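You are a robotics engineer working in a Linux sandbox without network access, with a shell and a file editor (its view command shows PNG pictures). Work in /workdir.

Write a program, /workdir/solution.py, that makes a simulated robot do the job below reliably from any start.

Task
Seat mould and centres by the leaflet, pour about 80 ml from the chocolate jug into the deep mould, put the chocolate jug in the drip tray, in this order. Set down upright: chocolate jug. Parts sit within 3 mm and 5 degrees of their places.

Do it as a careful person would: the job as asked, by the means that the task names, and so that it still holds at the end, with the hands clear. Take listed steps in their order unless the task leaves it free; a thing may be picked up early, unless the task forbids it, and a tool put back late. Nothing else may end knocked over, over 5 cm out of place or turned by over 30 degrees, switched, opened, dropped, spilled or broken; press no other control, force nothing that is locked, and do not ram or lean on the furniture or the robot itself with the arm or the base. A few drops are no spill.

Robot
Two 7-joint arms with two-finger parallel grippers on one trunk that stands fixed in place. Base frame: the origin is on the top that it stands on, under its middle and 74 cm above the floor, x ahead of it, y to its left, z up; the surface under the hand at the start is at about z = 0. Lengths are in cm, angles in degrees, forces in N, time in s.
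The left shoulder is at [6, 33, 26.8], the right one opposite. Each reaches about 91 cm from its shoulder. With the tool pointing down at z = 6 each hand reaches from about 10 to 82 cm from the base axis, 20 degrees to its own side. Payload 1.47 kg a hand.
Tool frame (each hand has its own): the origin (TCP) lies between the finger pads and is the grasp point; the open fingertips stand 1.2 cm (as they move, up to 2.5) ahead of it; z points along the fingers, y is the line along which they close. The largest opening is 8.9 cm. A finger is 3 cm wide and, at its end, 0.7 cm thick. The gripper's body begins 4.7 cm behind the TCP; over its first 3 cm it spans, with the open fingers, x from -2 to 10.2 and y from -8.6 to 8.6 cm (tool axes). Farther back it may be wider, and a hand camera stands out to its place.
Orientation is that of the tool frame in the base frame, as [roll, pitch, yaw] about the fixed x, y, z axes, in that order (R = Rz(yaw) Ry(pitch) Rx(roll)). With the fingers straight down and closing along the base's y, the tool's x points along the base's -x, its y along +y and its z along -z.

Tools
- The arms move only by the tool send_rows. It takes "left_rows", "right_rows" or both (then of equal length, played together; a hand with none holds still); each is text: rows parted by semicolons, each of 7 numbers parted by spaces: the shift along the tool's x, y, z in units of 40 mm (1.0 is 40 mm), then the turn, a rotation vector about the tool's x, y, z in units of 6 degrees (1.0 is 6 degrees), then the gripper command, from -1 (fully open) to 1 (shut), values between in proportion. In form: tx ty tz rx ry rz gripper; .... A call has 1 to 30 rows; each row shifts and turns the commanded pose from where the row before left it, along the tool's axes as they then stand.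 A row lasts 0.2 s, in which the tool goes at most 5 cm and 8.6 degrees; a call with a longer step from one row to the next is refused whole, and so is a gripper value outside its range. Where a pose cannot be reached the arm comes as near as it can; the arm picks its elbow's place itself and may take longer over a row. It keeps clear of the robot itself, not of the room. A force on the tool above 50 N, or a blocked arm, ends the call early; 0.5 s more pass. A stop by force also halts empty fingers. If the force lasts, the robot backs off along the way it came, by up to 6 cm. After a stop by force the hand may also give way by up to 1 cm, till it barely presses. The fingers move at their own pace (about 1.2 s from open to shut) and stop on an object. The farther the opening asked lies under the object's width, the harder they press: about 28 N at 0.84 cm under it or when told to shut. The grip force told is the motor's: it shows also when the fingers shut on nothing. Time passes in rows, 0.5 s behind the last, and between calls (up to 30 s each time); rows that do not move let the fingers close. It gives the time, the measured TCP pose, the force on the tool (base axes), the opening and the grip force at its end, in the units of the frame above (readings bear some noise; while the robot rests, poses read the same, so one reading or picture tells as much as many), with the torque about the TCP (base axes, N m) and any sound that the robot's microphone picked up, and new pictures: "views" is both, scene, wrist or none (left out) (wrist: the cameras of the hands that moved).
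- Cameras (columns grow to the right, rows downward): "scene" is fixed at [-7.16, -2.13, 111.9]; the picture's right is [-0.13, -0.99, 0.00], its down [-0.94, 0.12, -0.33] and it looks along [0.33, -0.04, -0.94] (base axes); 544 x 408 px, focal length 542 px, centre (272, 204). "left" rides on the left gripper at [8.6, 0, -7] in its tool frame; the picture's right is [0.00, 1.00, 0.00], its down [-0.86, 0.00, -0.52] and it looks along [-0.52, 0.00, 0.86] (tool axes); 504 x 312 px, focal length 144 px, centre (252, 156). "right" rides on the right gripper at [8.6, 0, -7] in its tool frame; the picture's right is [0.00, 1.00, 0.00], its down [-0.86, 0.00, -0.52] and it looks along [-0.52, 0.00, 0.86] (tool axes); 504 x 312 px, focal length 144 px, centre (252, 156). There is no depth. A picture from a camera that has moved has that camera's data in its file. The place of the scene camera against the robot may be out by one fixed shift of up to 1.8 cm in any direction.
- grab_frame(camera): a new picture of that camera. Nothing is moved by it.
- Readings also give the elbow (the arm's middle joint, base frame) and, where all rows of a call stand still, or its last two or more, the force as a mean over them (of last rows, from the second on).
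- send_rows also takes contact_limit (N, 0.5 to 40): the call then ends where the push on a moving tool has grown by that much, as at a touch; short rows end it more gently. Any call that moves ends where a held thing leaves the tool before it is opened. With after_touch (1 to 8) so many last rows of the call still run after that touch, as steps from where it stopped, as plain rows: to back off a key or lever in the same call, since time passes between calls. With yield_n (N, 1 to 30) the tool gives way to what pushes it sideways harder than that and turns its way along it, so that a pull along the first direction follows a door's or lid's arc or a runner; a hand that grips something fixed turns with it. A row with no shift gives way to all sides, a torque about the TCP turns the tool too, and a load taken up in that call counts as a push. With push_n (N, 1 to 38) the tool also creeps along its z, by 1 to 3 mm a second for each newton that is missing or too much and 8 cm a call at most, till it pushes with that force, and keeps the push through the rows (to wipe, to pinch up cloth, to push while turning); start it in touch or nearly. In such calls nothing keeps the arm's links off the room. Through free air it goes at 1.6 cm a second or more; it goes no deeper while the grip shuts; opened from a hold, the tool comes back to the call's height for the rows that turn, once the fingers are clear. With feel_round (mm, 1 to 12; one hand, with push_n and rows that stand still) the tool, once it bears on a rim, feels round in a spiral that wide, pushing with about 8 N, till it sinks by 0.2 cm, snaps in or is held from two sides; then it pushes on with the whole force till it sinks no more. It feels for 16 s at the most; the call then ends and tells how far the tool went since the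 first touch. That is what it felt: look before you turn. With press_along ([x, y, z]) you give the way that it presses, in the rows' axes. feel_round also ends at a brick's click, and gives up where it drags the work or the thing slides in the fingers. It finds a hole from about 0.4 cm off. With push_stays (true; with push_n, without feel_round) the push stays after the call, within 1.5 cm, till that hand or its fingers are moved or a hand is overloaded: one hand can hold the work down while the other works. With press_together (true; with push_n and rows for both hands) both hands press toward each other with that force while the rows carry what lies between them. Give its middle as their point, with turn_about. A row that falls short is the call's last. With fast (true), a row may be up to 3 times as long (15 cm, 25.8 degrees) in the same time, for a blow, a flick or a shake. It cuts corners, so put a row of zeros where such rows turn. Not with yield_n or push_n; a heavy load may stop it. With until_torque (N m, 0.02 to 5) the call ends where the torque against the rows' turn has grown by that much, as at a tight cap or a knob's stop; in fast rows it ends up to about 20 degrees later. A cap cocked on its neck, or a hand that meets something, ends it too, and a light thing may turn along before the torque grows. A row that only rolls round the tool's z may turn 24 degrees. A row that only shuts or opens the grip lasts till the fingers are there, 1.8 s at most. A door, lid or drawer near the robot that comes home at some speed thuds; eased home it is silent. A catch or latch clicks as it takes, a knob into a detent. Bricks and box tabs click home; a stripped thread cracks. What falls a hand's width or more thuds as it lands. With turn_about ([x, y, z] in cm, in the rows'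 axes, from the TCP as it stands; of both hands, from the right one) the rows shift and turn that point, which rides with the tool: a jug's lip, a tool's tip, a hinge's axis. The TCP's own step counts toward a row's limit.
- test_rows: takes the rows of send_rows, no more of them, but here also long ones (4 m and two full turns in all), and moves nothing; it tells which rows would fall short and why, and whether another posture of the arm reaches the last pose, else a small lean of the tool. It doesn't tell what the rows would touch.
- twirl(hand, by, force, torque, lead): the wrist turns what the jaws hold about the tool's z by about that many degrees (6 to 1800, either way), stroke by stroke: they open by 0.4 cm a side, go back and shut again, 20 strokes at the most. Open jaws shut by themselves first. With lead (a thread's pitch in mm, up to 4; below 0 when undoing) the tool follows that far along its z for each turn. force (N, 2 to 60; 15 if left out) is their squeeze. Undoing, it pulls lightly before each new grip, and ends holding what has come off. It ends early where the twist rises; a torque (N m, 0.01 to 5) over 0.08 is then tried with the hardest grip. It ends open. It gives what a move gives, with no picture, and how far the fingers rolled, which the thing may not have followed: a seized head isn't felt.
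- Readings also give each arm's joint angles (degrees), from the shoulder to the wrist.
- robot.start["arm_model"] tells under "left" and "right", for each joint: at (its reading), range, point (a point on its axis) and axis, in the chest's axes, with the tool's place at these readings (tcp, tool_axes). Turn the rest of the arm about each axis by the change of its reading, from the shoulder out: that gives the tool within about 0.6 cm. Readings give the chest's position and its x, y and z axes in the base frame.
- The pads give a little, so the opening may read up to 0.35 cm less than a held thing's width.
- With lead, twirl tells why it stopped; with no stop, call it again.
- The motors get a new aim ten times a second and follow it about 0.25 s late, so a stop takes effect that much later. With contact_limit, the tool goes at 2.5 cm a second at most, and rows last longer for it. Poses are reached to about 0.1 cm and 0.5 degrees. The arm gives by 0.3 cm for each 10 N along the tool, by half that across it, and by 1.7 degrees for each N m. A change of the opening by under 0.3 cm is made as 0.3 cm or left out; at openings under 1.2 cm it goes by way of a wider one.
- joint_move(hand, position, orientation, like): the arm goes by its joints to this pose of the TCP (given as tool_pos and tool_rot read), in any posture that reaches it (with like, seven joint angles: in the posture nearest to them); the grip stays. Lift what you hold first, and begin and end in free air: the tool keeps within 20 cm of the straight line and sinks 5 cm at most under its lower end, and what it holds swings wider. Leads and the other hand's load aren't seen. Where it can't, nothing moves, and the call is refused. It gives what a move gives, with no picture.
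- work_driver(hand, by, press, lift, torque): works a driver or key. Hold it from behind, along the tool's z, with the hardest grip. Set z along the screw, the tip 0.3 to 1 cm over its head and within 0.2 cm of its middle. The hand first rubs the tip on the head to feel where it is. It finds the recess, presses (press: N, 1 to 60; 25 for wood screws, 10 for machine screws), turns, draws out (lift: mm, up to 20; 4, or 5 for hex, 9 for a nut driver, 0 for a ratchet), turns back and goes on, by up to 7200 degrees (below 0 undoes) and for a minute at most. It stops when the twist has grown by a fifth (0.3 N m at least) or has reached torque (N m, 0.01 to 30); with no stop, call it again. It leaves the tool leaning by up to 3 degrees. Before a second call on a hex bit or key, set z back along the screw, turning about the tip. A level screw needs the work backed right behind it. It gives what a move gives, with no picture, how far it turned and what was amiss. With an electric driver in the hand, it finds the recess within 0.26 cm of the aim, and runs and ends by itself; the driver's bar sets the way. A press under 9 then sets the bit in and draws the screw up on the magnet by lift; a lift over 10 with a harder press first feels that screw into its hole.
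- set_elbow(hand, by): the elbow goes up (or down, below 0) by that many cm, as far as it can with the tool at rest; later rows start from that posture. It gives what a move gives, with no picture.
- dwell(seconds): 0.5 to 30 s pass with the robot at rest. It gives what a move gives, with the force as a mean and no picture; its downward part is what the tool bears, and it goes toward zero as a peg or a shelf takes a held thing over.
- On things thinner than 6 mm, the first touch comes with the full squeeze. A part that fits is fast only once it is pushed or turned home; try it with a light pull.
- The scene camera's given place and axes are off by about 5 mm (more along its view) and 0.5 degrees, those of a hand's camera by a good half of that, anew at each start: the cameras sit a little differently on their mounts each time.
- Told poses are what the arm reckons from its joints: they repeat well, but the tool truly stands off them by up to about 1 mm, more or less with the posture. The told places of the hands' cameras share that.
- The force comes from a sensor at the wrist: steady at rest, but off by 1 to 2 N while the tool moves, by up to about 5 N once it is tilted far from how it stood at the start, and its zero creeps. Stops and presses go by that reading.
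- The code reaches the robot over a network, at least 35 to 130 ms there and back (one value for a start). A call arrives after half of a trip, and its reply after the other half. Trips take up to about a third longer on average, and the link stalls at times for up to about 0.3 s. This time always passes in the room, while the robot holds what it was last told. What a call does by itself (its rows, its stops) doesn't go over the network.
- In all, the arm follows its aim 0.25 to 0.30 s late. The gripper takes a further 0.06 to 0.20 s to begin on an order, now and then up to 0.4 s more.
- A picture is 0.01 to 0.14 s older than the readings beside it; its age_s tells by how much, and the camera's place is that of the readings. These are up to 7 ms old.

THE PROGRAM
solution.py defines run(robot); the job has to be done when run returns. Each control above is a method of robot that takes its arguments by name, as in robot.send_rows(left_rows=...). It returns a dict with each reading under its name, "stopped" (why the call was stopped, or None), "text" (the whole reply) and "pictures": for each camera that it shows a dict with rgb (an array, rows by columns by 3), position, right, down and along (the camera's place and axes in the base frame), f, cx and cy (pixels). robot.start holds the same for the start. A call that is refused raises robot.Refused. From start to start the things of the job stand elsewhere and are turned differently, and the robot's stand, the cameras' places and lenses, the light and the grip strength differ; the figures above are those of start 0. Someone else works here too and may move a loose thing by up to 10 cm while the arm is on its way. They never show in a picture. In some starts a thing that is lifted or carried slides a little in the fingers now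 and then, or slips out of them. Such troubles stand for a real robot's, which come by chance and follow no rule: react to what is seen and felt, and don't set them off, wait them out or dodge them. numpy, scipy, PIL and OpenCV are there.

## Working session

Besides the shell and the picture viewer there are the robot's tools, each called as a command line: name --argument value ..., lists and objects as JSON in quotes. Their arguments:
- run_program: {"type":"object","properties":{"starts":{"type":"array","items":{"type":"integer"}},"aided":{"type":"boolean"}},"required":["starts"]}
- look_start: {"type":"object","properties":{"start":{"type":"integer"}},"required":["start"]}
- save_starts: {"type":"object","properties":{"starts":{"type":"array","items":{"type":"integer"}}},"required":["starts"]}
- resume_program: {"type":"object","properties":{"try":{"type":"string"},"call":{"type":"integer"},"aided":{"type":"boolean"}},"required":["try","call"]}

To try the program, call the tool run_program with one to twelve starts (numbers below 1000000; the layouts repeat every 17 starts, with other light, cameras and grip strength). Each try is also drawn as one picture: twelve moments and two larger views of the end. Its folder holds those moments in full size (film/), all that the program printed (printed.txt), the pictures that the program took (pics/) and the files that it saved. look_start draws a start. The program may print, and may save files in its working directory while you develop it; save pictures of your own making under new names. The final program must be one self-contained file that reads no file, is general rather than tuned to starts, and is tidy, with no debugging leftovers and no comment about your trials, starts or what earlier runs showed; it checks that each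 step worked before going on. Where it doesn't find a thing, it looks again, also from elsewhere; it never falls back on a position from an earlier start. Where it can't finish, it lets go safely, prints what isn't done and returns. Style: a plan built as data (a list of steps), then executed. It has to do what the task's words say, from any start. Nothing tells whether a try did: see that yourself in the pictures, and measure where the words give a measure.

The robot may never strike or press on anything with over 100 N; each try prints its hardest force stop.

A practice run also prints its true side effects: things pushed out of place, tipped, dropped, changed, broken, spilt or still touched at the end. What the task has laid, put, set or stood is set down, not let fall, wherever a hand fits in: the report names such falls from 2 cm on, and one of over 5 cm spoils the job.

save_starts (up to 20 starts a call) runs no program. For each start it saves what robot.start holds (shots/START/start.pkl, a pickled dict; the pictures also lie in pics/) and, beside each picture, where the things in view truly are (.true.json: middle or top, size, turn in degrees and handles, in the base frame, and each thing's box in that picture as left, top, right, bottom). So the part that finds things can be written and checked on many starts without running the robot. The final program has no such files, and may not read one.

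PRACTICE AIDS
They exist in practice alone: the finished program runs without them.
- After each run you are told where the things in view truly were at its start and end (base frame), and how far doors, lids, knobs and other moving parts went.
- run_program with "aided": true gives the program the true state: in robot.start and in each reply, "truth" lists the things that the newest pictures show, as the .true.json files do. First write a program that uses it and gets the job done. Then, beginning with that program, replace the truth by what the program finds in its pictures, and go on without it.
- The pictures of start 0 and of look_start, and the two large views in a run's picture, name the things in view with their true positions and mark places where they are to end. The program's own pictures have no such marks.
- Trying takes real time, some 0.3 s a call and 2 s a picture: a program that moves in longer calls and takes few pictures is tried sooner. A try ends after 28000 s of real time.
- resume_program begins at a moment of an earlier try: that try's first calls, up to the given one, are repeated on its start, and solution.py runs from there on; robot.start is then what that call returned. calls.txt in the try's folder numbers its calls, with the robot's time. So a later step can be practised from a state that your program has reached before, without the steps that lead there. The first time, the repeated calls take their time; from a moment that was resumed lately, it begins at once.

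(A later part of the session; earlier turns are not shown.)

run_program --starts '[5033,5034,5035,5036,5037,5038,5039,5040,5041,5042,5043,5044]' --aided false

```text
start 5033: the program ran to its end; ended at 740 s after 440 calls; force stops 0; side effects: none; picture: runs/063_start5033/film.png
truly, at the start (base frame, cm): steel carrier middle [27.8, -8.6, 0.7], turned 170.0 degrees; deep mould middle [48.8, -34.1, 3.0], turned -89.0 degrees; marshmallow centre middle [22.7, 33.8, 1.8], turned -74.0 degrees; biscuit centre middle [27.7, 35.3, 1.8], turned -74.0 degrees; marzipan centre middle [34.6, 43.0, 1.0], turned 10.0 degrees; biscuit centre middle [32.7, 31.0, 1.8], turned -95.0 degrees; marzipan centre middle [60.2, 20.1, 1.0], turned 32.0 degrees; marshmallow centre middle [24.1, 28.8, 1.8], turned -74.0 degrees; marshmallow centre middle [25.5, 23.8, 1.8], turned -74.0 degrees; marzipan centre middle [36.7, 27.7, 1.8], turned 47.0 degrees; biscuit centre middle [31.2, 21.6, 1.8], turned 42.0 degrees; marzipan centre middle [46.3, -1.0, 1.0], turned -177.0 degrees; biscuit centre middle [42.7, 10.5, 1.0], turned 117.0 degrees; marshmallow centre middle [26.2, 16.0, 1.8], turned 142.0 degrees; chocolate jug middle [35.2, -27.1, 4.3], turned -128.0 degrees; drip tray top [27.4, -47.9, 0.4], turned -114.0 degrees
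truly, at the end (base frame, cm): steel carrier middle [27.8, -8.6, 0.7], turned 170.0 degrees; deep mould middle [27.9, -8.5, 1.5], turned -10.0 degrees; marshmallow centre middle [35.3, -6.1, 1.9], turned -119.0 degrees; biscuit centre middle [21.8, -3.9, 1.9], turned -89.0 degrees; marzipan centre middle [26.3, -4.8, 1.9], turned -71.0 degrees; biscuit centre middle [30.8, -5.4, 1.9], turned -110.0 degrees; marzipan centre middle [21.2, -7.5, 1.9], turned -149.0 degrees; marshmallow centre middle [25.7, -8.2, 1.9], turned -89.0 degrees; marshmallow centre middle [30.3, -8.9, 1.9], turned -104.0 degrees; marzipan centre middle [34.6, -9.7, 1.9], turned 18.0 degrees; biscuit centre middle [25.1, -11.8, 1.9], turned 28.0 degrees; marzipan centre middle [29.6, -12.5, 1.9], turned -177.0 degrees; biscuit centre middle [34.1, -13.3, 1.9], turned 87.0 degrees; marshmallow centre middle [20.6, -11.0, 1.9], turned 128.0 degrees; chocolate jug middle [26.9, -48.6, 4.7], turned -125.0 degrees; mould rest middle [48.8, -34.0, 1.0], turned -88.0 degrees
About 79 of 98 ml are poured.
All done.

start 5034: the program ran to its end; ended at 1008 s after 645 calls; force stops 0; side effects: none; picture: runs/063_start5034/film.png
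truly, at the start (base frame, cm): steel carrier middle [27.9, 4.9, 0.7], turned 144.0 degrees; deep mould middle [50.8, -27.2, 3.0], turned -107.0 degrees; marshmallow centre middle [29.2, 44.5, 1.0], turned 80.0 degrees; biscuit centre middle [40.4, 42.3, 1.8], turned -88.0 degrees; marzipan centre middle [48.3, 45.6, 1.8], turned 91.0 degrees; biscuit centre middle [40.5, 37.1, 1.8], turned -88.0 degrees; marzipan centre middle [54.4, 42.8, 1.0], turned 17.0 degrees; marshmallow centre middle [29.6, 35.8, 1.0], turned 91.0 degrees; marshmallow centre middle [34.6, 30.2, 1.8], turned 37.0 degrees; marzipan centre middle [51.7, 30.6, 1.0], turned -95.0 degrees; biscuit centre middle [40.7, 31.9, 1.8], turned -88.0 degrees; marzipan centre middle [50.8, 9.7, 1.0], turned -22.0 degrees; biscuit centre middle [43.1, 24.6, 1.8], turned 169.0 degrees; marshmallow centre middle [35.2, 24.2, 1.8], turned -171.0 degrees; chocolate jug middle [21.4, -17.0, 4.3], turned 179.0 degrees; drip tray top [29.9, -35.8, 0.4], turned -54.0 degrees
truly, at the end (base frame, cm): steel carrier middle [27.9, 4.9, 0.7], turned 144.0 degrees; deep mould middle [27.9, 4.8, 1.5], turned -36.0 degrees; marshmallow centre middle [35.6, 3.7, 1.9], turned -41.0 degrees; biscuit centre middle [24.4, 11.7, 1.9], turned -163.0 degrees; marzipan centre middle [22.4, 8.6, 1.9], turned 43.0 degrees; biscuit centre middle [31.9, 6.4, 1.9], turned -148.0 degrees; marzipan centre middle [28.1, 9.0, 1.9], turned -47.0 degrees; marshmallow centre middle [26.0, 6.0, 1.9], turned -22.0 degrees; marshmallow centre middle [30.0, 3.3, 1.9], turned 40.0 degrees; marzipan centre middle [33.5, 0.7, 1.9], turned -165.0 degrees; biscuit centre middle [24.0, 3.1, 1.9], turned -149.0 degrees; marzipan centre middle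 [27.7, 0.4, 1.9], turned -50.0 degrees; biscuit centre middle [31.4, -2.2, 1.9], turned 124.0 degrees; marshmallow centre middle [20.4, 5.8, 1.9], turned -172.0 degrees; chocolate jug middle [30.5, -35.2, 4.7], turned 49.0 degrees; drip tray top [29.9, -35.8, 0.4], turned -54.0 degrees
seat a marzipan centre in row 2, place 4: the left arm was stopped: stopped in row 16 (left hand): the held thing left the tool; the commanded pose is now the measured one
seat a marzipan centre in row 2, place 4: the marzipan centre is not to be seen where it was
About 84 of 98 ml are poured.
All done.

start 5035: the program ran to its end; ended at 1261 s after 710 calls; force stops 0; side effects: none; picture: runs/063_start5035/film.png
truly, at the start (base frame, cm): steel carrier middle [29.5, -1.2, 0.7], turned 95.0 degrees; deep mould middle [42.9, -31.8, 3.0], turned -84.0 degrees; marshmallow centre middle [22.4, 43.6, 1.0], turned -81.0 degrees; biscuit centre middle [29.3, 48.5, 1.0], turned -31.0 degrees; marzipan centre middle [58.1, 39.6, 1.0], turned 114.0 degrees; biscuit centre middle [26.7, 33.9, 1.8], turned 52.0 degrees; marzipan centre middle [36.0, 27.3, 1.8], turned -127.0 degrees; marshmallow centre middle [19.2, 30.2, 1.0], turned 86.0 degrees; marshmallow centre middle [18.2, 24.3, 1.0], turned 85.0 degrees; marzipan centre middle [36.3, 23.2, 1.8], turned -49.0 degrees; biscuit centre middle [31.1, 22.9, 1.8], turned 176.0 degrees; marzipan centre middle [42.3, 23.9, 1.0], turned -27.0 degrees; biscuit centre middle [28.0, 16.4, 1.8], turned 167.0 degrees; marshmallow centre middle [18.5, 19.2, 1.0], turned 85.0 degrees; chocolate jug middle [22.5, -25.3, 4.3], turned 140.0 degrees; drip tray top [28.4, -43.8, 0.4], turned -91.0 degrees
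truly, at the end (base frame, cm): steel carrier middle [29.5, -1.2, 0.7], turned 95.0 degrees; deep mould middle [29.6, -1.3, 1.5], turned -85.0 degrees; marshmallow centre middle [33.7, -7.7, 1.9], turned -161.0 degrees; biscuit centre middle [32.5, 5.9, 1.9], turned -106.0 degrees; marzipan centre middle [33.1, 1.4, 1.9], turned 56.0 degrees; biscuit centre middle [33.4, -3.1, 1.9], turned 22.0 degrees; marzipan centre middle [29.0, 5.6, 1.9], turned -127.0 degrees; marshmallow centre middle [29.4, 1.0, 1.9], turned 108.0 degrees; marshmallow centre middle [29.8, -3.5, 1.9], turned -142.0 degrees; marzipan centre middle [26.2, -3.9, 1.9], turned -101.0 degrees; biscuit centre middle [25.9, 0.7, 1.9], turned 161.0 degrees; marzipan centre middle [30.2, -8.1, 1.9], turned -72.0 degrees; biscuit centre middle [26.7, -8.3, 1.9], turned 153.0 degrees; marshmallow centre middle [25.4, 5.3, 1.9], turned -22.0 degrees; chocolate jug middle [28.5, -43.0, 4.7], turned 78.0 degrees; drip tray top [28.4, -43.8, 0.4], turned -91.0 degrees
pour 80 ml into the mould: the jug has slid in the hand
stand the jug in the drip tray: the jug has slid in the hand
About 80 of 96 ml are poured.
All done.

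start 5036: the program ran to its end; ended at 766 s after 477 calls; force stops 0; side effects: none; picture: runs/063_start5036/film.png
truly, at the start (base frame, cm): steel carrier middle [41.8, 2.7, 0.7], turned -107.0 degrees; deep mould middle [45.9, -30.5, 3.0], turned -94.0 degrees; marshmallow centre middle [28.9, 44.8, 1.0], turned 87.0 degrees; biscuit centre middle [44.5, 46.0, 1.8], turned -103.0 degrees; marzipan centre middle [52.4, 43.7, 1.8], turned -108.0 degrees; biscuit centre middle [43.7, 39.4, 1.8], turned -38.0 degrees; marzipan centre middle [48.4, 39.8, 1.8], turned -103.0 degrees; marshmallow centre middle [21.4, 30.6, 1.0], turned 128.0 degrees; marshmallow centre middle [31.2, 37.4, 1.0], turned -96.0 degrees; marzipan centre middle [45.7, 34.0, 1.8], turned -31.0 degrees; biscuit centre middle [42.2, 35.9, 1.8], turned -103.0 degrees; marzipan centre middle [46.0, 29.6, 1.8], turned -103.0 degrees; biscuit centre middle [41.0, 30.8, 1.8], turned -103.0 degrees; marshmallow centre middle [25.5, 7.8, 1.0], turned -126.0 degrees; chocolate jug middle [22.1, -20.4, 4.3], turned 140.0 degrees; drip tray top [28.4, -36.9, 0.4], turned -82.0 degrees
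truly, at the end (base frame, cm): steel carrier middle [41.8, 2.7, 0.7], turned -107.0 degrees; deep mould middle [41.9, 2.6, 1.5], turned -107.0 degrees; marshmallow centre middle [43.2, -5.1, 1.9], turned 10.0 degrees; biscuit centre middle [47.5, 8.1, 1.9], turned -147.0 degrees; marzipan centre middle [46.0, 3.7, 1.9], turned -152.0 degrees; biscuit centre middle [44.6, -0.7, 1.9], turned -90.0 degrees; marzipan centre middle [44.0, 9.1, 1.9], turned -148.0 degrees; marshmallow centre middle [41.3, 0.6, 1.9], turned 98.0 degrees; marshmallow centre middle [42.5, 4.9, 1.9], turned 128.0 degrees; marzipan centre middle [39.9, -4.0, 1.9], turned -75.0 degrees; biscuit centre middle [39.0, 5.9, 1.9], turned -98.0 degrees; marzipan centre middle [37.8, 1.5, 1.9], turned -147.0 degrees; biscuit centre middle [36.3, -2.9, 1.9], turned -148.0 degrees; marshmallow centre middle [40.5, 10.3, 1.9], turned -142.0 degrees; chocolate jug middle [27.9, -36.3, 4.7], turned 136.0 degrees; drip tray top [28.4, -36.9, 0.4], turned -82.0 degrees
About 80 of 100 ml are poured.
All done.

start 5037: the program ran to its end; ended at 872 s after 559 calls; force stops 0; side effects: none; picture: runs/063_start5037/film.png
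truly, at the start (base frame, cm): steel carrier middle [48.0, -14.9, 0.7], turned -15.0 degrees; deep mould middle [71.7, 12.5, 3.0], turned -1.0 degrees; biscuit centre middle [19.0, 12.5, 1.0], turned -99.0 degrees; biscuit centre middle [16.9, -2.0, 1.8], turned -2.0 degrees; marzipan centre middle [19.6, 3.6, 1.8], turned 24.0 degrees; marshmallow centre middle [16.7, -7.1, 1.8], turned -2.0 degrees; marshmallow centre middle [23.3, -9.6, 1.8], turned -55.0 degrees; marzipan centre middle [31.8, 9.6, 1.0], turned -4.0 degrees; biscuit centre middle [22.1, -2.1, 1.8], turned -2.0 degrees; marzipan centre middle [26.1, 4.6, 1.8], turned 164.0 degrees; biscuit centre middle [26.6, -4.6, 1.8], turned -106.0 degrees; marshmallow centre middle [28.1, -10.7, 1.8], turned 136.0 degrees; chocolate jug middle [67.4, -2.4, 4.3], turned -94.0 degrees; drip tray top [87.8, -7.8, 0.4], turned 17.0 degrees; leaflet middle [48.3, 33.8, 13.3], turned -10.0 degrees; white board middle [19.5, -2.0, 0.4], turned -2.0 degrees
truly, at the end (base frame, cm): steel carrier middle [48.0, -14.9, 0.7], turned -15.0 degrees; deep mould middle [47.9, -14.9, 1.5], turned -15.0 degrees; marshmallow centre middle [40.5, -16.6, 1.9], turned -91.0 degrees; biscuit centre middle [53.8, -20.0, 1.9], turned -157.0 degrees; marzipan centre middle [49.4, -19.0, 1.9], turned 33.0 degrees; biscuit centre middle [44.9, -17.9, 1.9], turned 13.0 degrees; marzipan centre middle [54.7, -16.6, 1.9], turned -22.0 degrees; marshmallow centre middle [50.2, -15.5, 1.9], turned 27.0 degrees; marshmallow centre middle [45.8, -14.4, 1.9], turned -40.0 degrees; marzipan centre middle [46.7, -10.8, 1.9], turned -33.0 degrees; biscuit centre middle [51.1, -12.0, 1.9], turned 13.0 degrees; marzipan centre middle [41.4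, -13.1, 1.9], turned 133.0 degrees; biscuit centre middle [42.3, -9.8, 1.9], turned -91.0 degrees; marshmallow centre middle [55.6, -13.0, 1.9], turned 122.0 degrees; chocolate jug middle [87.0, -8.0, 4.7], turned -164.0 degrees; drip tray top [87.8, -7.8, 0.4], turned 17.0 degrees
pour 80 ml into the mould: the jug does not sit in the hand as it should
pour 80 ml into the mould: the picture does not show that enough has run out of the jug
About 77 of 97 ml are poured.
About 78 of 97 ml are poured.
All done.

start 5038: the program ran to its end; ended at 1091 s after 651 calls; force stops 0; side effects: none; picture: runs/063_start5038/film.png
truly, at the start (base frame, cm): steel carrier middle [25.6, -9.4, 0.7], turned 163.0 degrees; deep mould middle [36.3, -44.3, 3.0], turned -88.0 degrees; marshmallow centre middle [26.8, 25.8, 1.8], turned -58.0 degrees; biscuit centre middle [32.1, 34.5, 1.0], turned 60.0 degrees; marzipan centre middle [25.7, 39.5, 1.0], turned 83.0 degrees; biscuit centre middle [28.6, 21.2, 1.8], turned -89.0 degrees; marzipan centre middle [47.8, 24.0, 1.0], turned 90.0 degrees; marshmallow centre middle [9.3, 10.9, 1.0], turned -101.0 degrees; marshmallow centre middle [23.5, 15.9, 1.8], turned -89.0 degrees; marzipan centre middle [49.1, 18.1, 1.0], turned 99.0 degrees; biscuit centre middle [31.7, 16.1, 1.8], turned 133.0 degrees; marzipan centre middle [37.1, 5.3, 1.0], turned 8.0 degrees; biscuit centre middle [31.6, 8.6, 1.8], turned 119.0 degrees; marshmallow centre middle [18.3, 8.7, 1.0], turned 94.0 degrees; chocolate jug middle [22.0, -28.6, 4.3], turned 154.0 degrees; leaflet middle [57.6, -7.9, 13.3], turned -81.0 degrees
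truly, at the end (base frame, cm): steel carrier middle [25.6, -9.4, 0.7], turned 163.0 degrees; deep mould middle [25.5, -9.5, 1.5], turned -17.0 degrees; marshmallow centre middle [33.0, -8.0, 1.9], turned -87.0 degrees; biscuit centre middle [19.9, -4.2, 1.9], turned -14.0 degrees; marzipan centre middle [24.3, -5.4, 1.9], turned 16.0 degrees; biscuit centre middle [28.6, -6.7, 1.9], turned -105.0 degrees; marzipan centre middle [18.8, -7.5, 1.9], turned 30.0 degrees; marshmallow centre middle [23.2, -8.8, 1.9], turned -132.0 degrees; marshmallow centre middle [27.7, -10.1, 1.9], turned -119.0 degrees; marzipan centre middle [31.9, -11.4, 1.9], turned 99.0 degrees; biscuit centre middle [22.3, -12.2, 1.9], turned 88.0 degrees; marzipan centre middle [26.6, -13.5, 1.9], turned -107.0 degrees; biscuit centre middle [31.0, -14.9, 1.9], turned 104.0 degrees; marshmallow centre middle [17.8, -10.9, 1.9], turned 30.0 degrees; chocolate jug middle [15.5, -51.1, 4.7], turned -121.0 degrees; drip tray top [15.8, -50.5, 0.4], turned -63.0 degrees
pour 80 ml into the mould: the jug has slid in the hand
pour 80 ml into the mould: the jug has slid in the hand
About 84 of 97 ml are poured.
All done.

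start 5039: the program ran to its end; ended at 849 s after 530 calls; force stops 0; side effects: none; picture: runs/063_start5039/film.png
truly, at the start (base frame, cm): steel carrier middle [32.6, -0.7, 0.7], turned -75.0 degrees; deep mould middle [45.8, -30.9, 3.0], turned -86.0 degrees; marshmallow centre middle [25.7, 35.3, 1.8], turned 129.0 degrees; biscuit centre middle [33.7, 40.7, 1.8], turned -173.0 degrees; marzipan centre middle [55.1, 39.0, 1.0], turned 115.0 degrees; biscuit centre middle [36.6, 31.2, 1.8], turned 86.0 degrees; marzipan centre middle [41.0, 34.2, 1.8], turned 9.0 degrees; marshmallow centre middle [27.4, 29.5, 1.8], turned 47.0 degrees; marshmallow centre middle [30.3, 24.9, 1.8], turned -164.0 degrees; marzipan centre middle [53.8, 27.1, 1.0], turned -1.0 degrees; biscuit centre middle [42.5, 27.0, 1.8], turned 105.0 degrees; marzipan centre middle [51.8, 11.8, 1.0], turned -87.0 degrees; biscuit centre middle [38.9, 22.9, 1.8], turned -60.0 degrees; marshmallow centre middle [30.7, 15.8, 1.0], turned -55.0 degrees; chocolate jug middle [31.2, -23.3, 4.3], turned 82.0 degrees; drip tray top [22.4, -39.6, 0.4], turned -56.0 degrees
truly, at the end (base frame, cm): steel carrier middle [32.6, -0.7, 0.7], turned -75.0 degrees; deep mould middle [32.6, -0.6, 1.5], turned -75.0 degrees; marshmallow centre middle [38.0, -6.3, 1.9], turned 100.0 degrees; biscuit centre middle [34.2, 7.0, 1.9], turned 127.0 degrees; marzipan centre middle [35.5, 2.7, 1.9], turned 70.0 degrees; biscuit centre middle [36.7, -1.8, 1.9], turned 41.0 degrees; marzipan centre middle [30.9, 6.1, 1.9], turned -36.0 degrees; marshmallow centre middle [32.0, 1.7, 1.9], turned 33.0 degrees; marshmallow centre middle [33.3, -2.7, 1.9], turned -179.0 degrees; marzipan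 centre middle [34.4, -7.2, 1.9], turned -46.0 degrees; biscuit centre middle [28.4, 0.7, 1.9], turned 61.0 degrees; marzipan centre middle [29.8, -3.6, 1.9], turned -117.0 degrees; biscuit centre middle [30.9, -8.2, 1.9], turned -75.0 degrees; marshmallow centre middle [27.3, 5.1, 1.9], turned 1.0 degrees; chocolate jug middle [23.2, -39.4, 4.7], turned 14.0 degrees; drip tray top [22.4, -39.6, 0.4], turned -56.0 degrees
stand the jug in the drip tray: the jug has slid in the hand
About 76 of 95 ml are poured.
All done.

start 5040: the program ran to its end; ended at 930 s after 549 calls; force stops 0; side effects: none; picture: runs/063_start5040/film.png
truly, at the start (base frame, cm): steel carrier middle [50.8, -1.1, 0.7], turned -110.0 degrees; deep mould middle [79.9, 11.4, 3.0], turned -5.0 degrees; marshmallow centre middle [8.8, -3.0, 1.3], turned -146.0 degrees; biscuit centre middle [7.2, 13.6, 1.0], turned 143.0 degrees; marzipan centre middle [13.0, 17.8, 1.0], turned 89.0 degrees; biscuit centre middle [17.1, 4.4, 1.8], turned -28.0 degrees; marzipan centre middle [24.2, 25.0, 1.0], turned 109.0 degrees; marshmallow centre middle [17.5, -12.7, 1.0], turned 77.0 degrees; marshmallow centre middle [23.6, -0.2, 1.8], turned 0.0 degrees; marzipan centre middle [21.4, 17.2, 1.0], turned -101.0 degrees; biscuit centre middle [21.0, 4.7, 1.8], turned -86.0 degrees; marzipan centre middle [28.9, 7.8, 1.8], turned 46.0 degrees; biscuit centre middle [33.8, 9.9, 1.0], turned 33.0 degrees; marshmallow centre middle [29.1, -10.7, 1.0], turned 99.0 degrees; chocolate jug middle [70.6, -6.1, 4.3], turned 108.0 degrees; drip tray top [90.9, -11.1, 0.4], turned 29.0 degrees
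truly, at the end (base frame, cm): steel carrier middle [50.8, -1.1, 0.7], turned -110.0 degrees; deep mould middle [50.7, -1.1, 1.5], turned -110.0 degrees; marshmallow centre middle [51.7, -8.8, 1.9], turned 160.0 degrees; biscuit centre middle [56.5, 3.9, 1.9], turned -168.0 degrees; marzipan centre middle [54.9, -0.3, 1.9], turned 47.0 degrees; biscuit centre middle [53.3, -4.6, 1.9], turned -72.0 degrees; marzipan centre middle [53.1, 5.2, 1.9], turned 80.0 degrees; marshmallow centre middle [51.5, 1.1, 1.9], turned 121.0 degrees; marshmallow centre middle [49.9, -3.3, 1.9], turned 31.0 degrees; marzipan centre middle [48.3, -7.6, 1.9], turned -148.0 degrees; biscuit centre middle [48.1, 2.2, 1.9], turned -116.0 degrees; marzipan centre middle [46.6, -2.0, 1.9], turned 13.0 degrees; biscuit centre middle [45.0, -6.5, 1.9], turned 4.0 degrees; marshmallow centre middle [49.7, 6.6, 1.9], turned 129.0 degrees; chocolate jug middle [87.7, -12.1, 4.7], turned -165.0 degrees; leaflet middle [62.9, 32.0, 13.3], turned -6.0 degrees
About 77 of 98 ml are poured.
All done.

start 5041: the program ran to its end; ended at 884 s after 529 calls; force stops 0; side effects: none; picture: runs/063_start5041/film.png
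truly, at the start (base frame, cm): steel carrier middle [28.2, 4.2, 0.7], turned 169.0 degrees; deep mould middle [50.2, -25.6, 3.0], turned -77.0 degrees; marshmallow centre middle [42.4, 49.3, 1.0], turned -44.0 degrees; biscuit centre middle [42.2, 44.5, 1.8], turned 74.0 degrees; marzipan centre middle [59.4, 40.0, 1.0], turned 2.0 degrees; biscuit centre middle [39.9, 38.6, 1.8], turned -3.0 degrees; marzipan centre middle [46.7, 37.6, 1.8], turned -66.0 degrees; marshmallow centre middle [34.8, 36.6, 1.8], turned -90.0 degrees; marshmallow centre middle [34.8, 31.4, 1.8], turned -90.0 degrees; marzipan centre middle [57.5, 28.7, 1.0], turned -130.0 degrees; biscuit centre middle [40.0, 31.4, 1.8], turned -90.0 degrees; marzipan centre middle [58.1, 10.9, 1.0], turned 155.0 degrees; biscuit centre middle [48.9, 11.5, 1.0], turned 134.0 degrees; marshmallow centre middle [34.2, 24.9, 1.8], turned -16.0 degrees; chocolate jug middle [27.6, -20.6, 4.3], turned -1.0 degrees; drip tray top [27.6, -37.4, 0.4], turned -56.0 degrees
truly, at the end (base frame, cm): steel carrier middle [28.2, 4.2, 0.7], turned 169.0 degrees; deep mould middle [28.2, 4.2, 1.5], turned -11.0 degrees; marshmallow centre middle [35.6, 6.3, 1.9], turned -134.0 degrees; biscuit centre middle [22.2, 9.1, 1.9], turned 0.0 degrees; marzipan centre middle [26.7, 8.1, 1.9], turned -58.0 degrees; biscuit centre middle [31.2, 7.3, 1.9], turned -63.0 degrees; marzipan centre middle [21.6, 5.5, 1.9], turned -155.0 degrees; marshmallow centre middle [26.0, 4.7, 1.9], turned -111.0 degrees; marzipan centre middle [34.9, 2.8, 1.9], turned -175.0 degrees; biscuit centre middle [25.4, 1.3, 1.9], turned -151.0 degrees; marzipan centre middle [29.7, 0.2, 1.9], turned 110.0 degrees; biscuit centre middle [34.2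, -0.7, 1.9], turned 104.0 degrees; marshmallow centre middle [20.8, 2.1, 1.9], turned -16.0 degrees; chocolate jug middle [28.2, -38.1, 4.7], turned -45.0 degrees; drip tray top [27.6, -37.4, 0.4], turned -56.0 degrees; mould rest middle [50.1, -25.6, 1.0], turned -77.0 degrees
seat a marshmallow centre in row 2, place 2: the marshmallow centre is no longer where it was
seat a marshmallow centre in row 2, place 2: the marshmallow centre is not to be seen where it was
seat a marzipan centre in row 2, place 4: the left arm was stopped: stopped in row 1 (left hand): the held thing left the tool; the commanded pose is now the measured one
pour 80 ml into the mould: the picture does not show that enough has run out of the jug
About 77 of 99 ml are poured.
About 77 of 99 ml are poured.
All done.

start 5042: the program ran to its end; ended at 962 s after 565 calls; force stops 0; side effects: none; picture: runs/063_start5042/film.png
truly, at the start (base frame, cm): steel carrier middle [30.2, 7.7, 0.7], turned -87.0 degrees; deep mould middle [41.5, -31.1, 3.0], turned -92.0 degrees; marshmallow centre middle [21.1, 48.7, 1.0], turned 27.0 degrees; biscuit centre middle [37.5, 52.9, 1.0], turned -112.0 degrees; marzipan centre middle [39.6, 47.3, 1.0], turned 0.0 degrees; biscuit centre middle [35.4, 36.7, 1.8], turned -92.0 degrees; marzipan centre middle [40.6, 36.5, 1.8], turned -92.0 degrees; marshmallow centre middle [16.2, 28.4, 1.0], turned 77.0 degrees; marshmallow centre middle [20.4, 34.6, 1.0], turned 39.0 degrees; marzipan centre middle [43.4, 32.1, 1.8], turned 24.0 degrees; biscuit centre middle [32.4, 31.1, 1.8], turned 38.0 degrees; marzipan centre middle [40.1, 27.6, 1.8], turned -162.0 degrees; biscuit centre middle [32.2, 25.0, 1.8], turned -159.0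 degrees; marshmallow centre middle [16.8, 23.8, 1.0], turned 47.0 degrees; chocolate jug middle [23.0, -18.2, 4.3], turned -90.0 degrees; drip tray top [24.9, -35.6, 0.4], turned -87.0 degrees
truly, at the end (base frame, cm): steel carrier middle [30.2, 7.7, 0.7], turned -87.0 degrees; deep mould middle [30.3, 7.8, 1.5], turned -87.0 degrees; marshmallow centre middle [34.2, 1.2, 1.9], turned -67.0 degrees; biscuit centre middle [33.5, 14.8, 1.9], turned -173.0 degrees; marzipan centre middle [33.8, 10.3, 1.9], turned -151.0 degrees; biscuit centre middle [34.1, 5.7, 1.9], turned -137.0 degrees; marzipan centre middle [29.9, 14.6, 1.9], turned -137.0 degrees; marshmallow centre middle [30.1, 10.1, 1.9], turned 8.0 degrees; marzipan centre middle [30.7, 1.1, 1.9], turned -21.0 degrees; biscuit centre middle [26.5, 9.9, 1.9], turned 37.0 degrees; marzipan centre middle [26.9, 5.3, 1.9], turned 154.0 degrees; biscuit centre middle [27.0, 0.7, 1.9], turned -174.0 degrees; marshmallow centre middle [26.4, 14.5, 1.9], turned 115.0 degrees; chocolate jug middle [24.7, -34.9, 4.7], turned 105.0 degrees; drip tray top [24.9, -35.6, 0.4], turned -87.0 degrees; mould rest middle [41.5, -31.1, 1.0], turned -92.0 degrees
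About 75 of 93 ml are poured.
All done.

start 5043: the program ran to its end; ended at 833 s after 526 calls; force stops 0; side effects: none; picture: runs/063_start5043/film.png
truly, at the start (base frame, cm): steel carrier middle [20.7, 3.4, 0.7], turned -5.0 degrees; deep mould middle [41.7, -27.4, 3.0], turned -89.0 degrees; marshmallow centre middle [22.6, 39.6, 1.8], turned -97.0 degrees; biscuit centre middle [29.1, 41.2, 1.8], turned -117.0 degrees; marzipan centre middle [48.7, 43.3, 1.0], turned 4.0 degrees; biscuit centre middle [25.5, 34.5, 1.8], turned -146.0 degrees; marzipan centre middle [33.3, 35.1, 1.8], turned -129.0 degrees; marshmallow centre middle [20.4, 35.1, 1.8], turned -17.0 degrees; marshmallow centre middle [21.3, 29.3, 1.8], turned -97.0 degrees; marzipan centre middle [52.3, 29.3, 1.0], turned 111.0 degrees; biscuit centre middle [26.4, 28.6, 1.8], turned -97.0 degrees; marzipan centre middle [43.1, 30.8, 1.0], turned 162.0 degrees; biscuit centre middle [25.8, 23.5, 1.8], turned -97.0 degrees; marshmallow centre middle [20.6, 24.1, 1.8], turned -97.0 degrees; chocolate jug middle [23.5, -16.6, 4.3], turned 111.0 degrees; drip tray top [20.1, -36.3, 0.4], turned -95.0 degrees
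truly, at the end (base frame, cm): steel carrier middle [20.7, 3.4, 0.7], turned -5.0 degrees; deep mould middle [20.7, 3.3, 1.5], turned -5.0 degrees; marshmallow centre middle [27.7, 6.3, 1.9], turned -158.0 degrees; biscuit centre middle [14.2, 7.4, 1.9], turned 154.0 degrees; marzipan centre middle [18.6, 6.9, 1.9], turned -70.0 degrees; biscuit centre middle [23.2, 6.7, 1.9], turned -147.0 degrees; marzipan centre middle [22.6, -0.4, 1.9], turned 157.0 degrees; marshmallow centre middle [18.3, 3.5, 1.9], turned 30.0 degrees; marshmallow centre middle [22.9, 3.1, 1.9], turned -38.0 degrees; marzipan centre middle [13.9, 3.8, 1.9], turned 51.0 degrees; biscuit centre middle [18.1, -0.2, 1.9], turned 123.0 degrees; marzipan centre middle [27.5, 2.7, 1.9], turned 116.0 degrees; biscuit centre middle [27.2, -0.8, 1.9], turned -112.0 degrees; marshmallow centre middle [13.7, 0.3, 1.9], turned -97.0 degrees; chocolate jug middle [20.6, -35.8, 4.7], turned 42.0 degrees; drip tray top [20.1, -36.3, 0.4], turned -95.0 degrees
seat a biscuit centre in row 1, place 3: the right arm was stopped: stopped in row 11 (right hand): the held thing left the tool; the commanded pose is now the measured one
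seat a biscuit centre in row 1, place 3: the biscuit centre is not to be seen where it was
About 87 of 97 ml are poured.
All done.

start 5044: the program ran to its end; ended at 957 s after 578 calls; force stops 0; side effects: none; picture: runs/063_start5044/film.png
truly, at the start (base frame, cm): steel carrier middle [35.7, 7.8, 0.7], turned 2.0 degrees; deep mould middle [48.8, -29.3, 3.0], turned -84.0 degrees; marshmallow centre middle [14.3, 39.8, 1.0], turned 143.0 degrees; biscuit centre middle [39.1, 52.8, 1.0], turned -67.0 degrees; marzipan centre middle [53.4, 40.6, 1.8], turned -99.0 degrees; biscuit centre middle [43.0, 35.2, 1.8], turned -86.0 degrees; marzipan centre middle [47.8, 35.6, 1.8], turned 119.0 degrees; marshmallow centre middle [21.5, 29.1, 1.0], turned -31.0 degrees; marshmallow centre middle [26.8, 35.9, 1.0], turned -156.0 degrees; marzipan centre middle [48.1, 29.5, 1.8], turned -109.0 degrees; biscuit centre middle [43.1, 31.1, 1.8], turned -109.0 degrees; marzipan centre middle [45.9, 22.6, 1.8], turned 34.0 degrees; biscuit centre middle [41.5, 26.2, 1.8], turned -109.0 degrees; marshmallow centre middle [34.9, 26.7, 1.8], turned 36.0 degrees; chocolate jug middle [23.3, -16.2, 4.3], turned -139.0 degrees; drip tray top [26.2, -34.4, 0.4], turned -129.0 degrees
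truly, at the end (base frame, cm): steel carrier middle [35.7, 7.8, 0.7], turned 2.0 degrees; deep mould middle [35.7, 7.8, 1.5], turned 2.0 degrees; marshmallow centre middle [42.5, 11.5, 1.9], turned -54.0 degrees; biscuit centre middle [28.6, 11.1, 1.9], turned -140.0 degrees; marzipan centre middle [33.3, 11.2, 1.9], turned -143.0 degrees; biscuit centre middle [37.8, 11.5, 1.9], turned -131.0 degrees; marzipan centre middle [28.8, 7.5, 1.9], turned 73.0 degrees; marshmallow centre middle [38.0, 7.8, 1.9], turned -62.0 degrees; marshmallow centre middle [33.4, 7.7, 1.9], turned -171.0 degrees; marzipan centre middle [42.6, 8.1, 1.9], turned -140.0 degrees; biscuit centre middle [33.4, 4.2, 1.9], turned -139.0 degrees; biscuit centre middle [42.7, 4.4, 1.9], turned -139.0 degrees; marshmallow centre middle [28.9, 4.1, 1.9], turned 37.0 degrees; chocolate jug middle [26.0, -33.7, 4.7], turned 109.0 degrees; drip tray top [26.3, -34.4, 0.4], turned -129.0 degrees; mould rest middle [48.8, -29.4, 1.0], turned -84.0 degrees
seat a marshmallow centre in row 3, place 1: the left arm was stopped: stopped in row 1 (left hand): the held thing left the tool; the commanded pose is now the measured one
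seat a biscuit centre in row 3, place 4: the biscuit is not in the left hand
seat a biscuit centre in row 3, place 4: the biscuit centre is not to be seen where it was
About 77 of 98 ml are poured.
All done.
```

```bash
cd /workdir && cat dev/seat.py && ./py dev/seat.py <<E
5033 27.8 -8.6 170 27.9 -8.5 -10 35.3 -6.1 21.8 -3.9 26.3 -4.8 30.8 -5.4 21.2 -7.5 25.7 -8.2 30.3 -8.9 34.6 -9.7 25.1 -11.8 29.6 -12.5 34.1 -13.3 20.6 -11.0
5034 27.9 4.9 144 27.9 4.8 -36 35.6 3.7 24.4 11.7 22.4 8.6 31.9 6.4 28.1 9.0 26.0 6.0 30.0 3.3 33.5 0.7 24.0 3.1 27.7 0.4 31.4 -2.2 20.4 5.8
5035 29.5 -1.2 95 29.6 -1.3 -85 33.7 -7.7 32.5 5.9 33.1 1.4 33.4 -3.1 29.0 5.6 29.4 1.0 29.8 -3.5 26.2 -3.9 25.9 0.7 30.2 -8.1 26.7 -8.3 25.4 5.3
5036 41.8 2.7 -107 41.9 2.6 -107 43.2 -5.1 47.5 8.1 46.0 3.7 44.6 -0.7 44.0 9.1 41.3 0.6 42.5 4.9 39.9 -4.0 39.0 5.9 37.8 1.5 36.3 -2.9 40.5 10.3
5037 48.0 -14.9 -15 47.9 -14.9 -15 40.5 -16.6 53.8 -20.0 49.4 -19.0 44.9 -17.9 54.7 -16.6 50.2 -15.5 45.8 -14.4 46.7 -10.8 51.1 -12.0 41.4 -13.1 42.3 -9.8 55.6 -13.0
5038 25.6 -9.4 163 25.5 -9.5 -17 33.0 -8.0 19.9 -4.2 24.3 -5.4 28.6 -6.7 18.8 -7.5 23.2 -8.8 27.7 -10.1 31.9 -11.4 22.3 -12.2 26.6 -13.5 31.0 -14.9 17.8 -10.9
5039 32.6 -0.7 -75 32.6 -0.6 -75 38.0 -6.3 34.2 7.0 35.5 2.7 36.7 -1.8 30.9 6.1 32.0 1.7 33.3 -2.7 34.4 -7.2 28.4 0.7 29.8 -3.6 30.9 -8.2 27.3 5.1
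5040 50.8 -1.1 -110 50.7 -1.1 -110 51.7 -8.8 56.5 3.9 54.9 -0.3 53.3 -4.6 53.1 5.2 51.5 1.1 49.9 -3.3 48.3 -7.6 48.1 2.2 46.6 -2.0 45.0 -6.5 49.7 6.6
5041 28.2 4.2 169 28.2 4.2 -11 35.6 6.3 22.2 9.1 26.7 8.1 31.2 7.3 21.6 5.5 26.0 4.7 34.9 2.8 25.4 1.3 29.7 0.2 34.2 -0.7 20.8 2.1
5042 30.2 7.7 -87 30.3 7.8 -87 34.2 1.2 33.5 14.8 33.8 10.3 34.1 5.7 29.9 14.6 30.1 10.1 30.7 1.1 26.5 9.9 26.9 5.3 27.0 0.7 26.4 14.5
5043 20.7 3.4 -5 20.7 3.3 -5 27.7 6.3 14.2 7.4 18.6 6.9 23.2 6.7 22.6 -0.4 18.3 3.5 22.9 3.1 13.9 3.8 18.1 -0.2 27.5 2.7 27.2 -0.8 13.7 0.3
5044 35.7 7.8 2 35.7 7.8 2 42.5 11.5 28.6 11.1 33.3 11.2 37.8 11.5 28.8 7.5 38.0 7.8 33.4 7.7 42.6 8.1 33.4 4.2 42.7 4.4 28.9 4.1
E
cat dev/endview.py; ./py dev/endview.py 063 5033:27.9,-8.5,-10 5034:27.9,4.8,-36 5035:29.6,-1.3,-85 5036:41.9,2.6,-107 5037:47.9,-14.9,-15 5038:25.5,-9.5,-17 5039:32.6,-0.6,-75 5040:50.7,-1.1,-110 5041:28.2,4.2,-11 5042:30.3,7.8,-87 5043:20.7,3.3,-5 5044:35.7,7.8,2
```

```text
"""seat errors from pasted end truth: lines 'start cx cy cyaw mx my myaw  x y x y ...'"""
import sys
from rp import *
for l in sys.stdin:
    v=np.array(l.split(),float)
    if not len(v): continue
    C=Frame.level([v[1],v[2],0],v[3]); M=Frame.level([v[4],v[5],0],v[6]); P=np.c_[v[7:].reshape(-1,2),np.zeros(len(v[7:])//2)]
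    G=np.array([[x,y,0] for x in(-6.9,-2.3,2.3,6.9) for y in(-3.6,0,3.6)])
    e=lambda F:length(F.into(P)[:,None]-G).min(1)
    print(int(v[0]),f'mould off {apart(C.pos,M.pos):.2f} {wrap(v[3]-v[6],180):.0f}deg; n{len(P)} centres vs mould max {e(M).max():.2f} mean {e(M).mean():.2f}; vs carrier max {e(C).max():.2f}')
5033 mould off 0.14 0deg; n12 centres vs mould max 0.25 mean 0.13; vs carrier max 0.26
5034 mould off 0.10 0deg; n12 centres vs mould max 0.28 mean 0.13; vs carrier max 0.37
5035 mould off 0.14 0deg; n12 centres vs mould max 0.21 mean 0.10; vs carrier max 0.21
5036 mould off 0.14 0deg; n12 centres vs mould max 0.21 mean 0.11; vs carrier max 0.28
5037 mould off 0.10 0deg; n12 centres vs mould max 0.23 mean 0.17; vs carrier max 0.21
5038 mould off 0.14 0deg; n12 centres vs mould max 0.23 mean 0.12; vs carrier max 0.30
5039 mould off 0.10 0deg; n12 centres vs mould max 0.17 mean 0.10; vs carrier max 0.27
5040 mould off 0.10 0deg; n12 centres vs mould max 0.26 mean 0.10; vs carrier max 0.26
5041 mould off 0.00 0deg; n11 centres vs mould max 0.24 mean 0.12; vs carrier max 0.24
5042 mould off 0.14 0deg; n11 centres vs mould max 0.19 mean 0.09; vs carrier max 0.32
5043 mould off 0.10 0deg; n12 centres vs mould max 0.22 mean 0.13; vs carrier max 0.31
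5044 mould off 0.00 0deg; n11 centres vs mould max 0.15 mean 0.09; vs carrier max 0.15
"""rectified top views of the mould and of the jug at the end of unaided runs: endview.py RUN start:x,y,yaw,jx,jy ..."""
import json,glob,sys
from rp import *
def pics(run):
    out=[]
    for f in sorted(glob.glob(f'/workdir/runs/{run}/pics/*.json'),key=lambda f:int(os.path.basename(f).split('_')[0])):
        if 'true' in f or 'scene' in f: continue
        out.append((f,json.load(open(f))))
    return out
def proj(c,P):
    d=P-np.array(c['position']); z=d@np.array(c['along'])
    return np.stack([c['cx']+c['f']*(d@np.array(c['right']))/z,c['cy']+c['f']*(d@np.array(c['down']))/z],-1),z
def ortho(f,c,F,z,w=13,h=9,k=16):
    x,y=np.meshgrid(np.arange(-w,w,1/k),np.arange(h,-h,-1/k)); uv,_=proj(c,F.out(np.stack([x,y,0*x+z],-1)))
    return cv2.remap(cv2.imread(f[:-4]+'png'),uv[...,0].astype('f4'),uv[...,1].astype('f4'),cv2.INTER_CUBIC)
if __name__=='__main__':
    ims=[]
    for a in sys.argv[2:]:
        s,v=a.split(':'); x,y,yaw=map(float,v.split(',')[:3]); F=Frame.level([x,y,0],yaw); best=None
        P=pics(f'{sys.argv[1]}_start{s}')
        for i,(f,c) in enumerate(P[-28:]):
            uv,z=proj(c,F.out([[-10,-6,2],[10,-6,2],[10,6,2],[-10,6,2]]))
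            if (z>3).all() and (uv[:,0]>0).all() and (uv[:,0]<504).all() and (uv[:,1]>0).all() and (uv[:,1]<235).all():
                area=cv2.contourArea(uv.astype('f4'))
                if best is None or area>best[0]: best=(area,f,c)
        ims.append(label(cv2.convertScaleAbs(ortho(best[1],best[2],F,2.5),alpha=1.6),f'{s} {os.path.basename(best[1])} of {os.path.basename(P[-1][0])}') if best else np.zeros((288,416,3),'u1'))
    sheet(ims,3)
def as_view(f,c,cam,opening):
    c=dict(c,rgb=cv2.imread(f[:-4]+'png')[:,:,::-1].copy()); v=View(c,cam,None,opening)
    mount=Frame(CAMERA_PLACE,np.array([[0,1,0],[-0.856,0,-0.517],[-0.517,0,0.856]]).T); v.tool=v.told@mount.inverse(); return v
```

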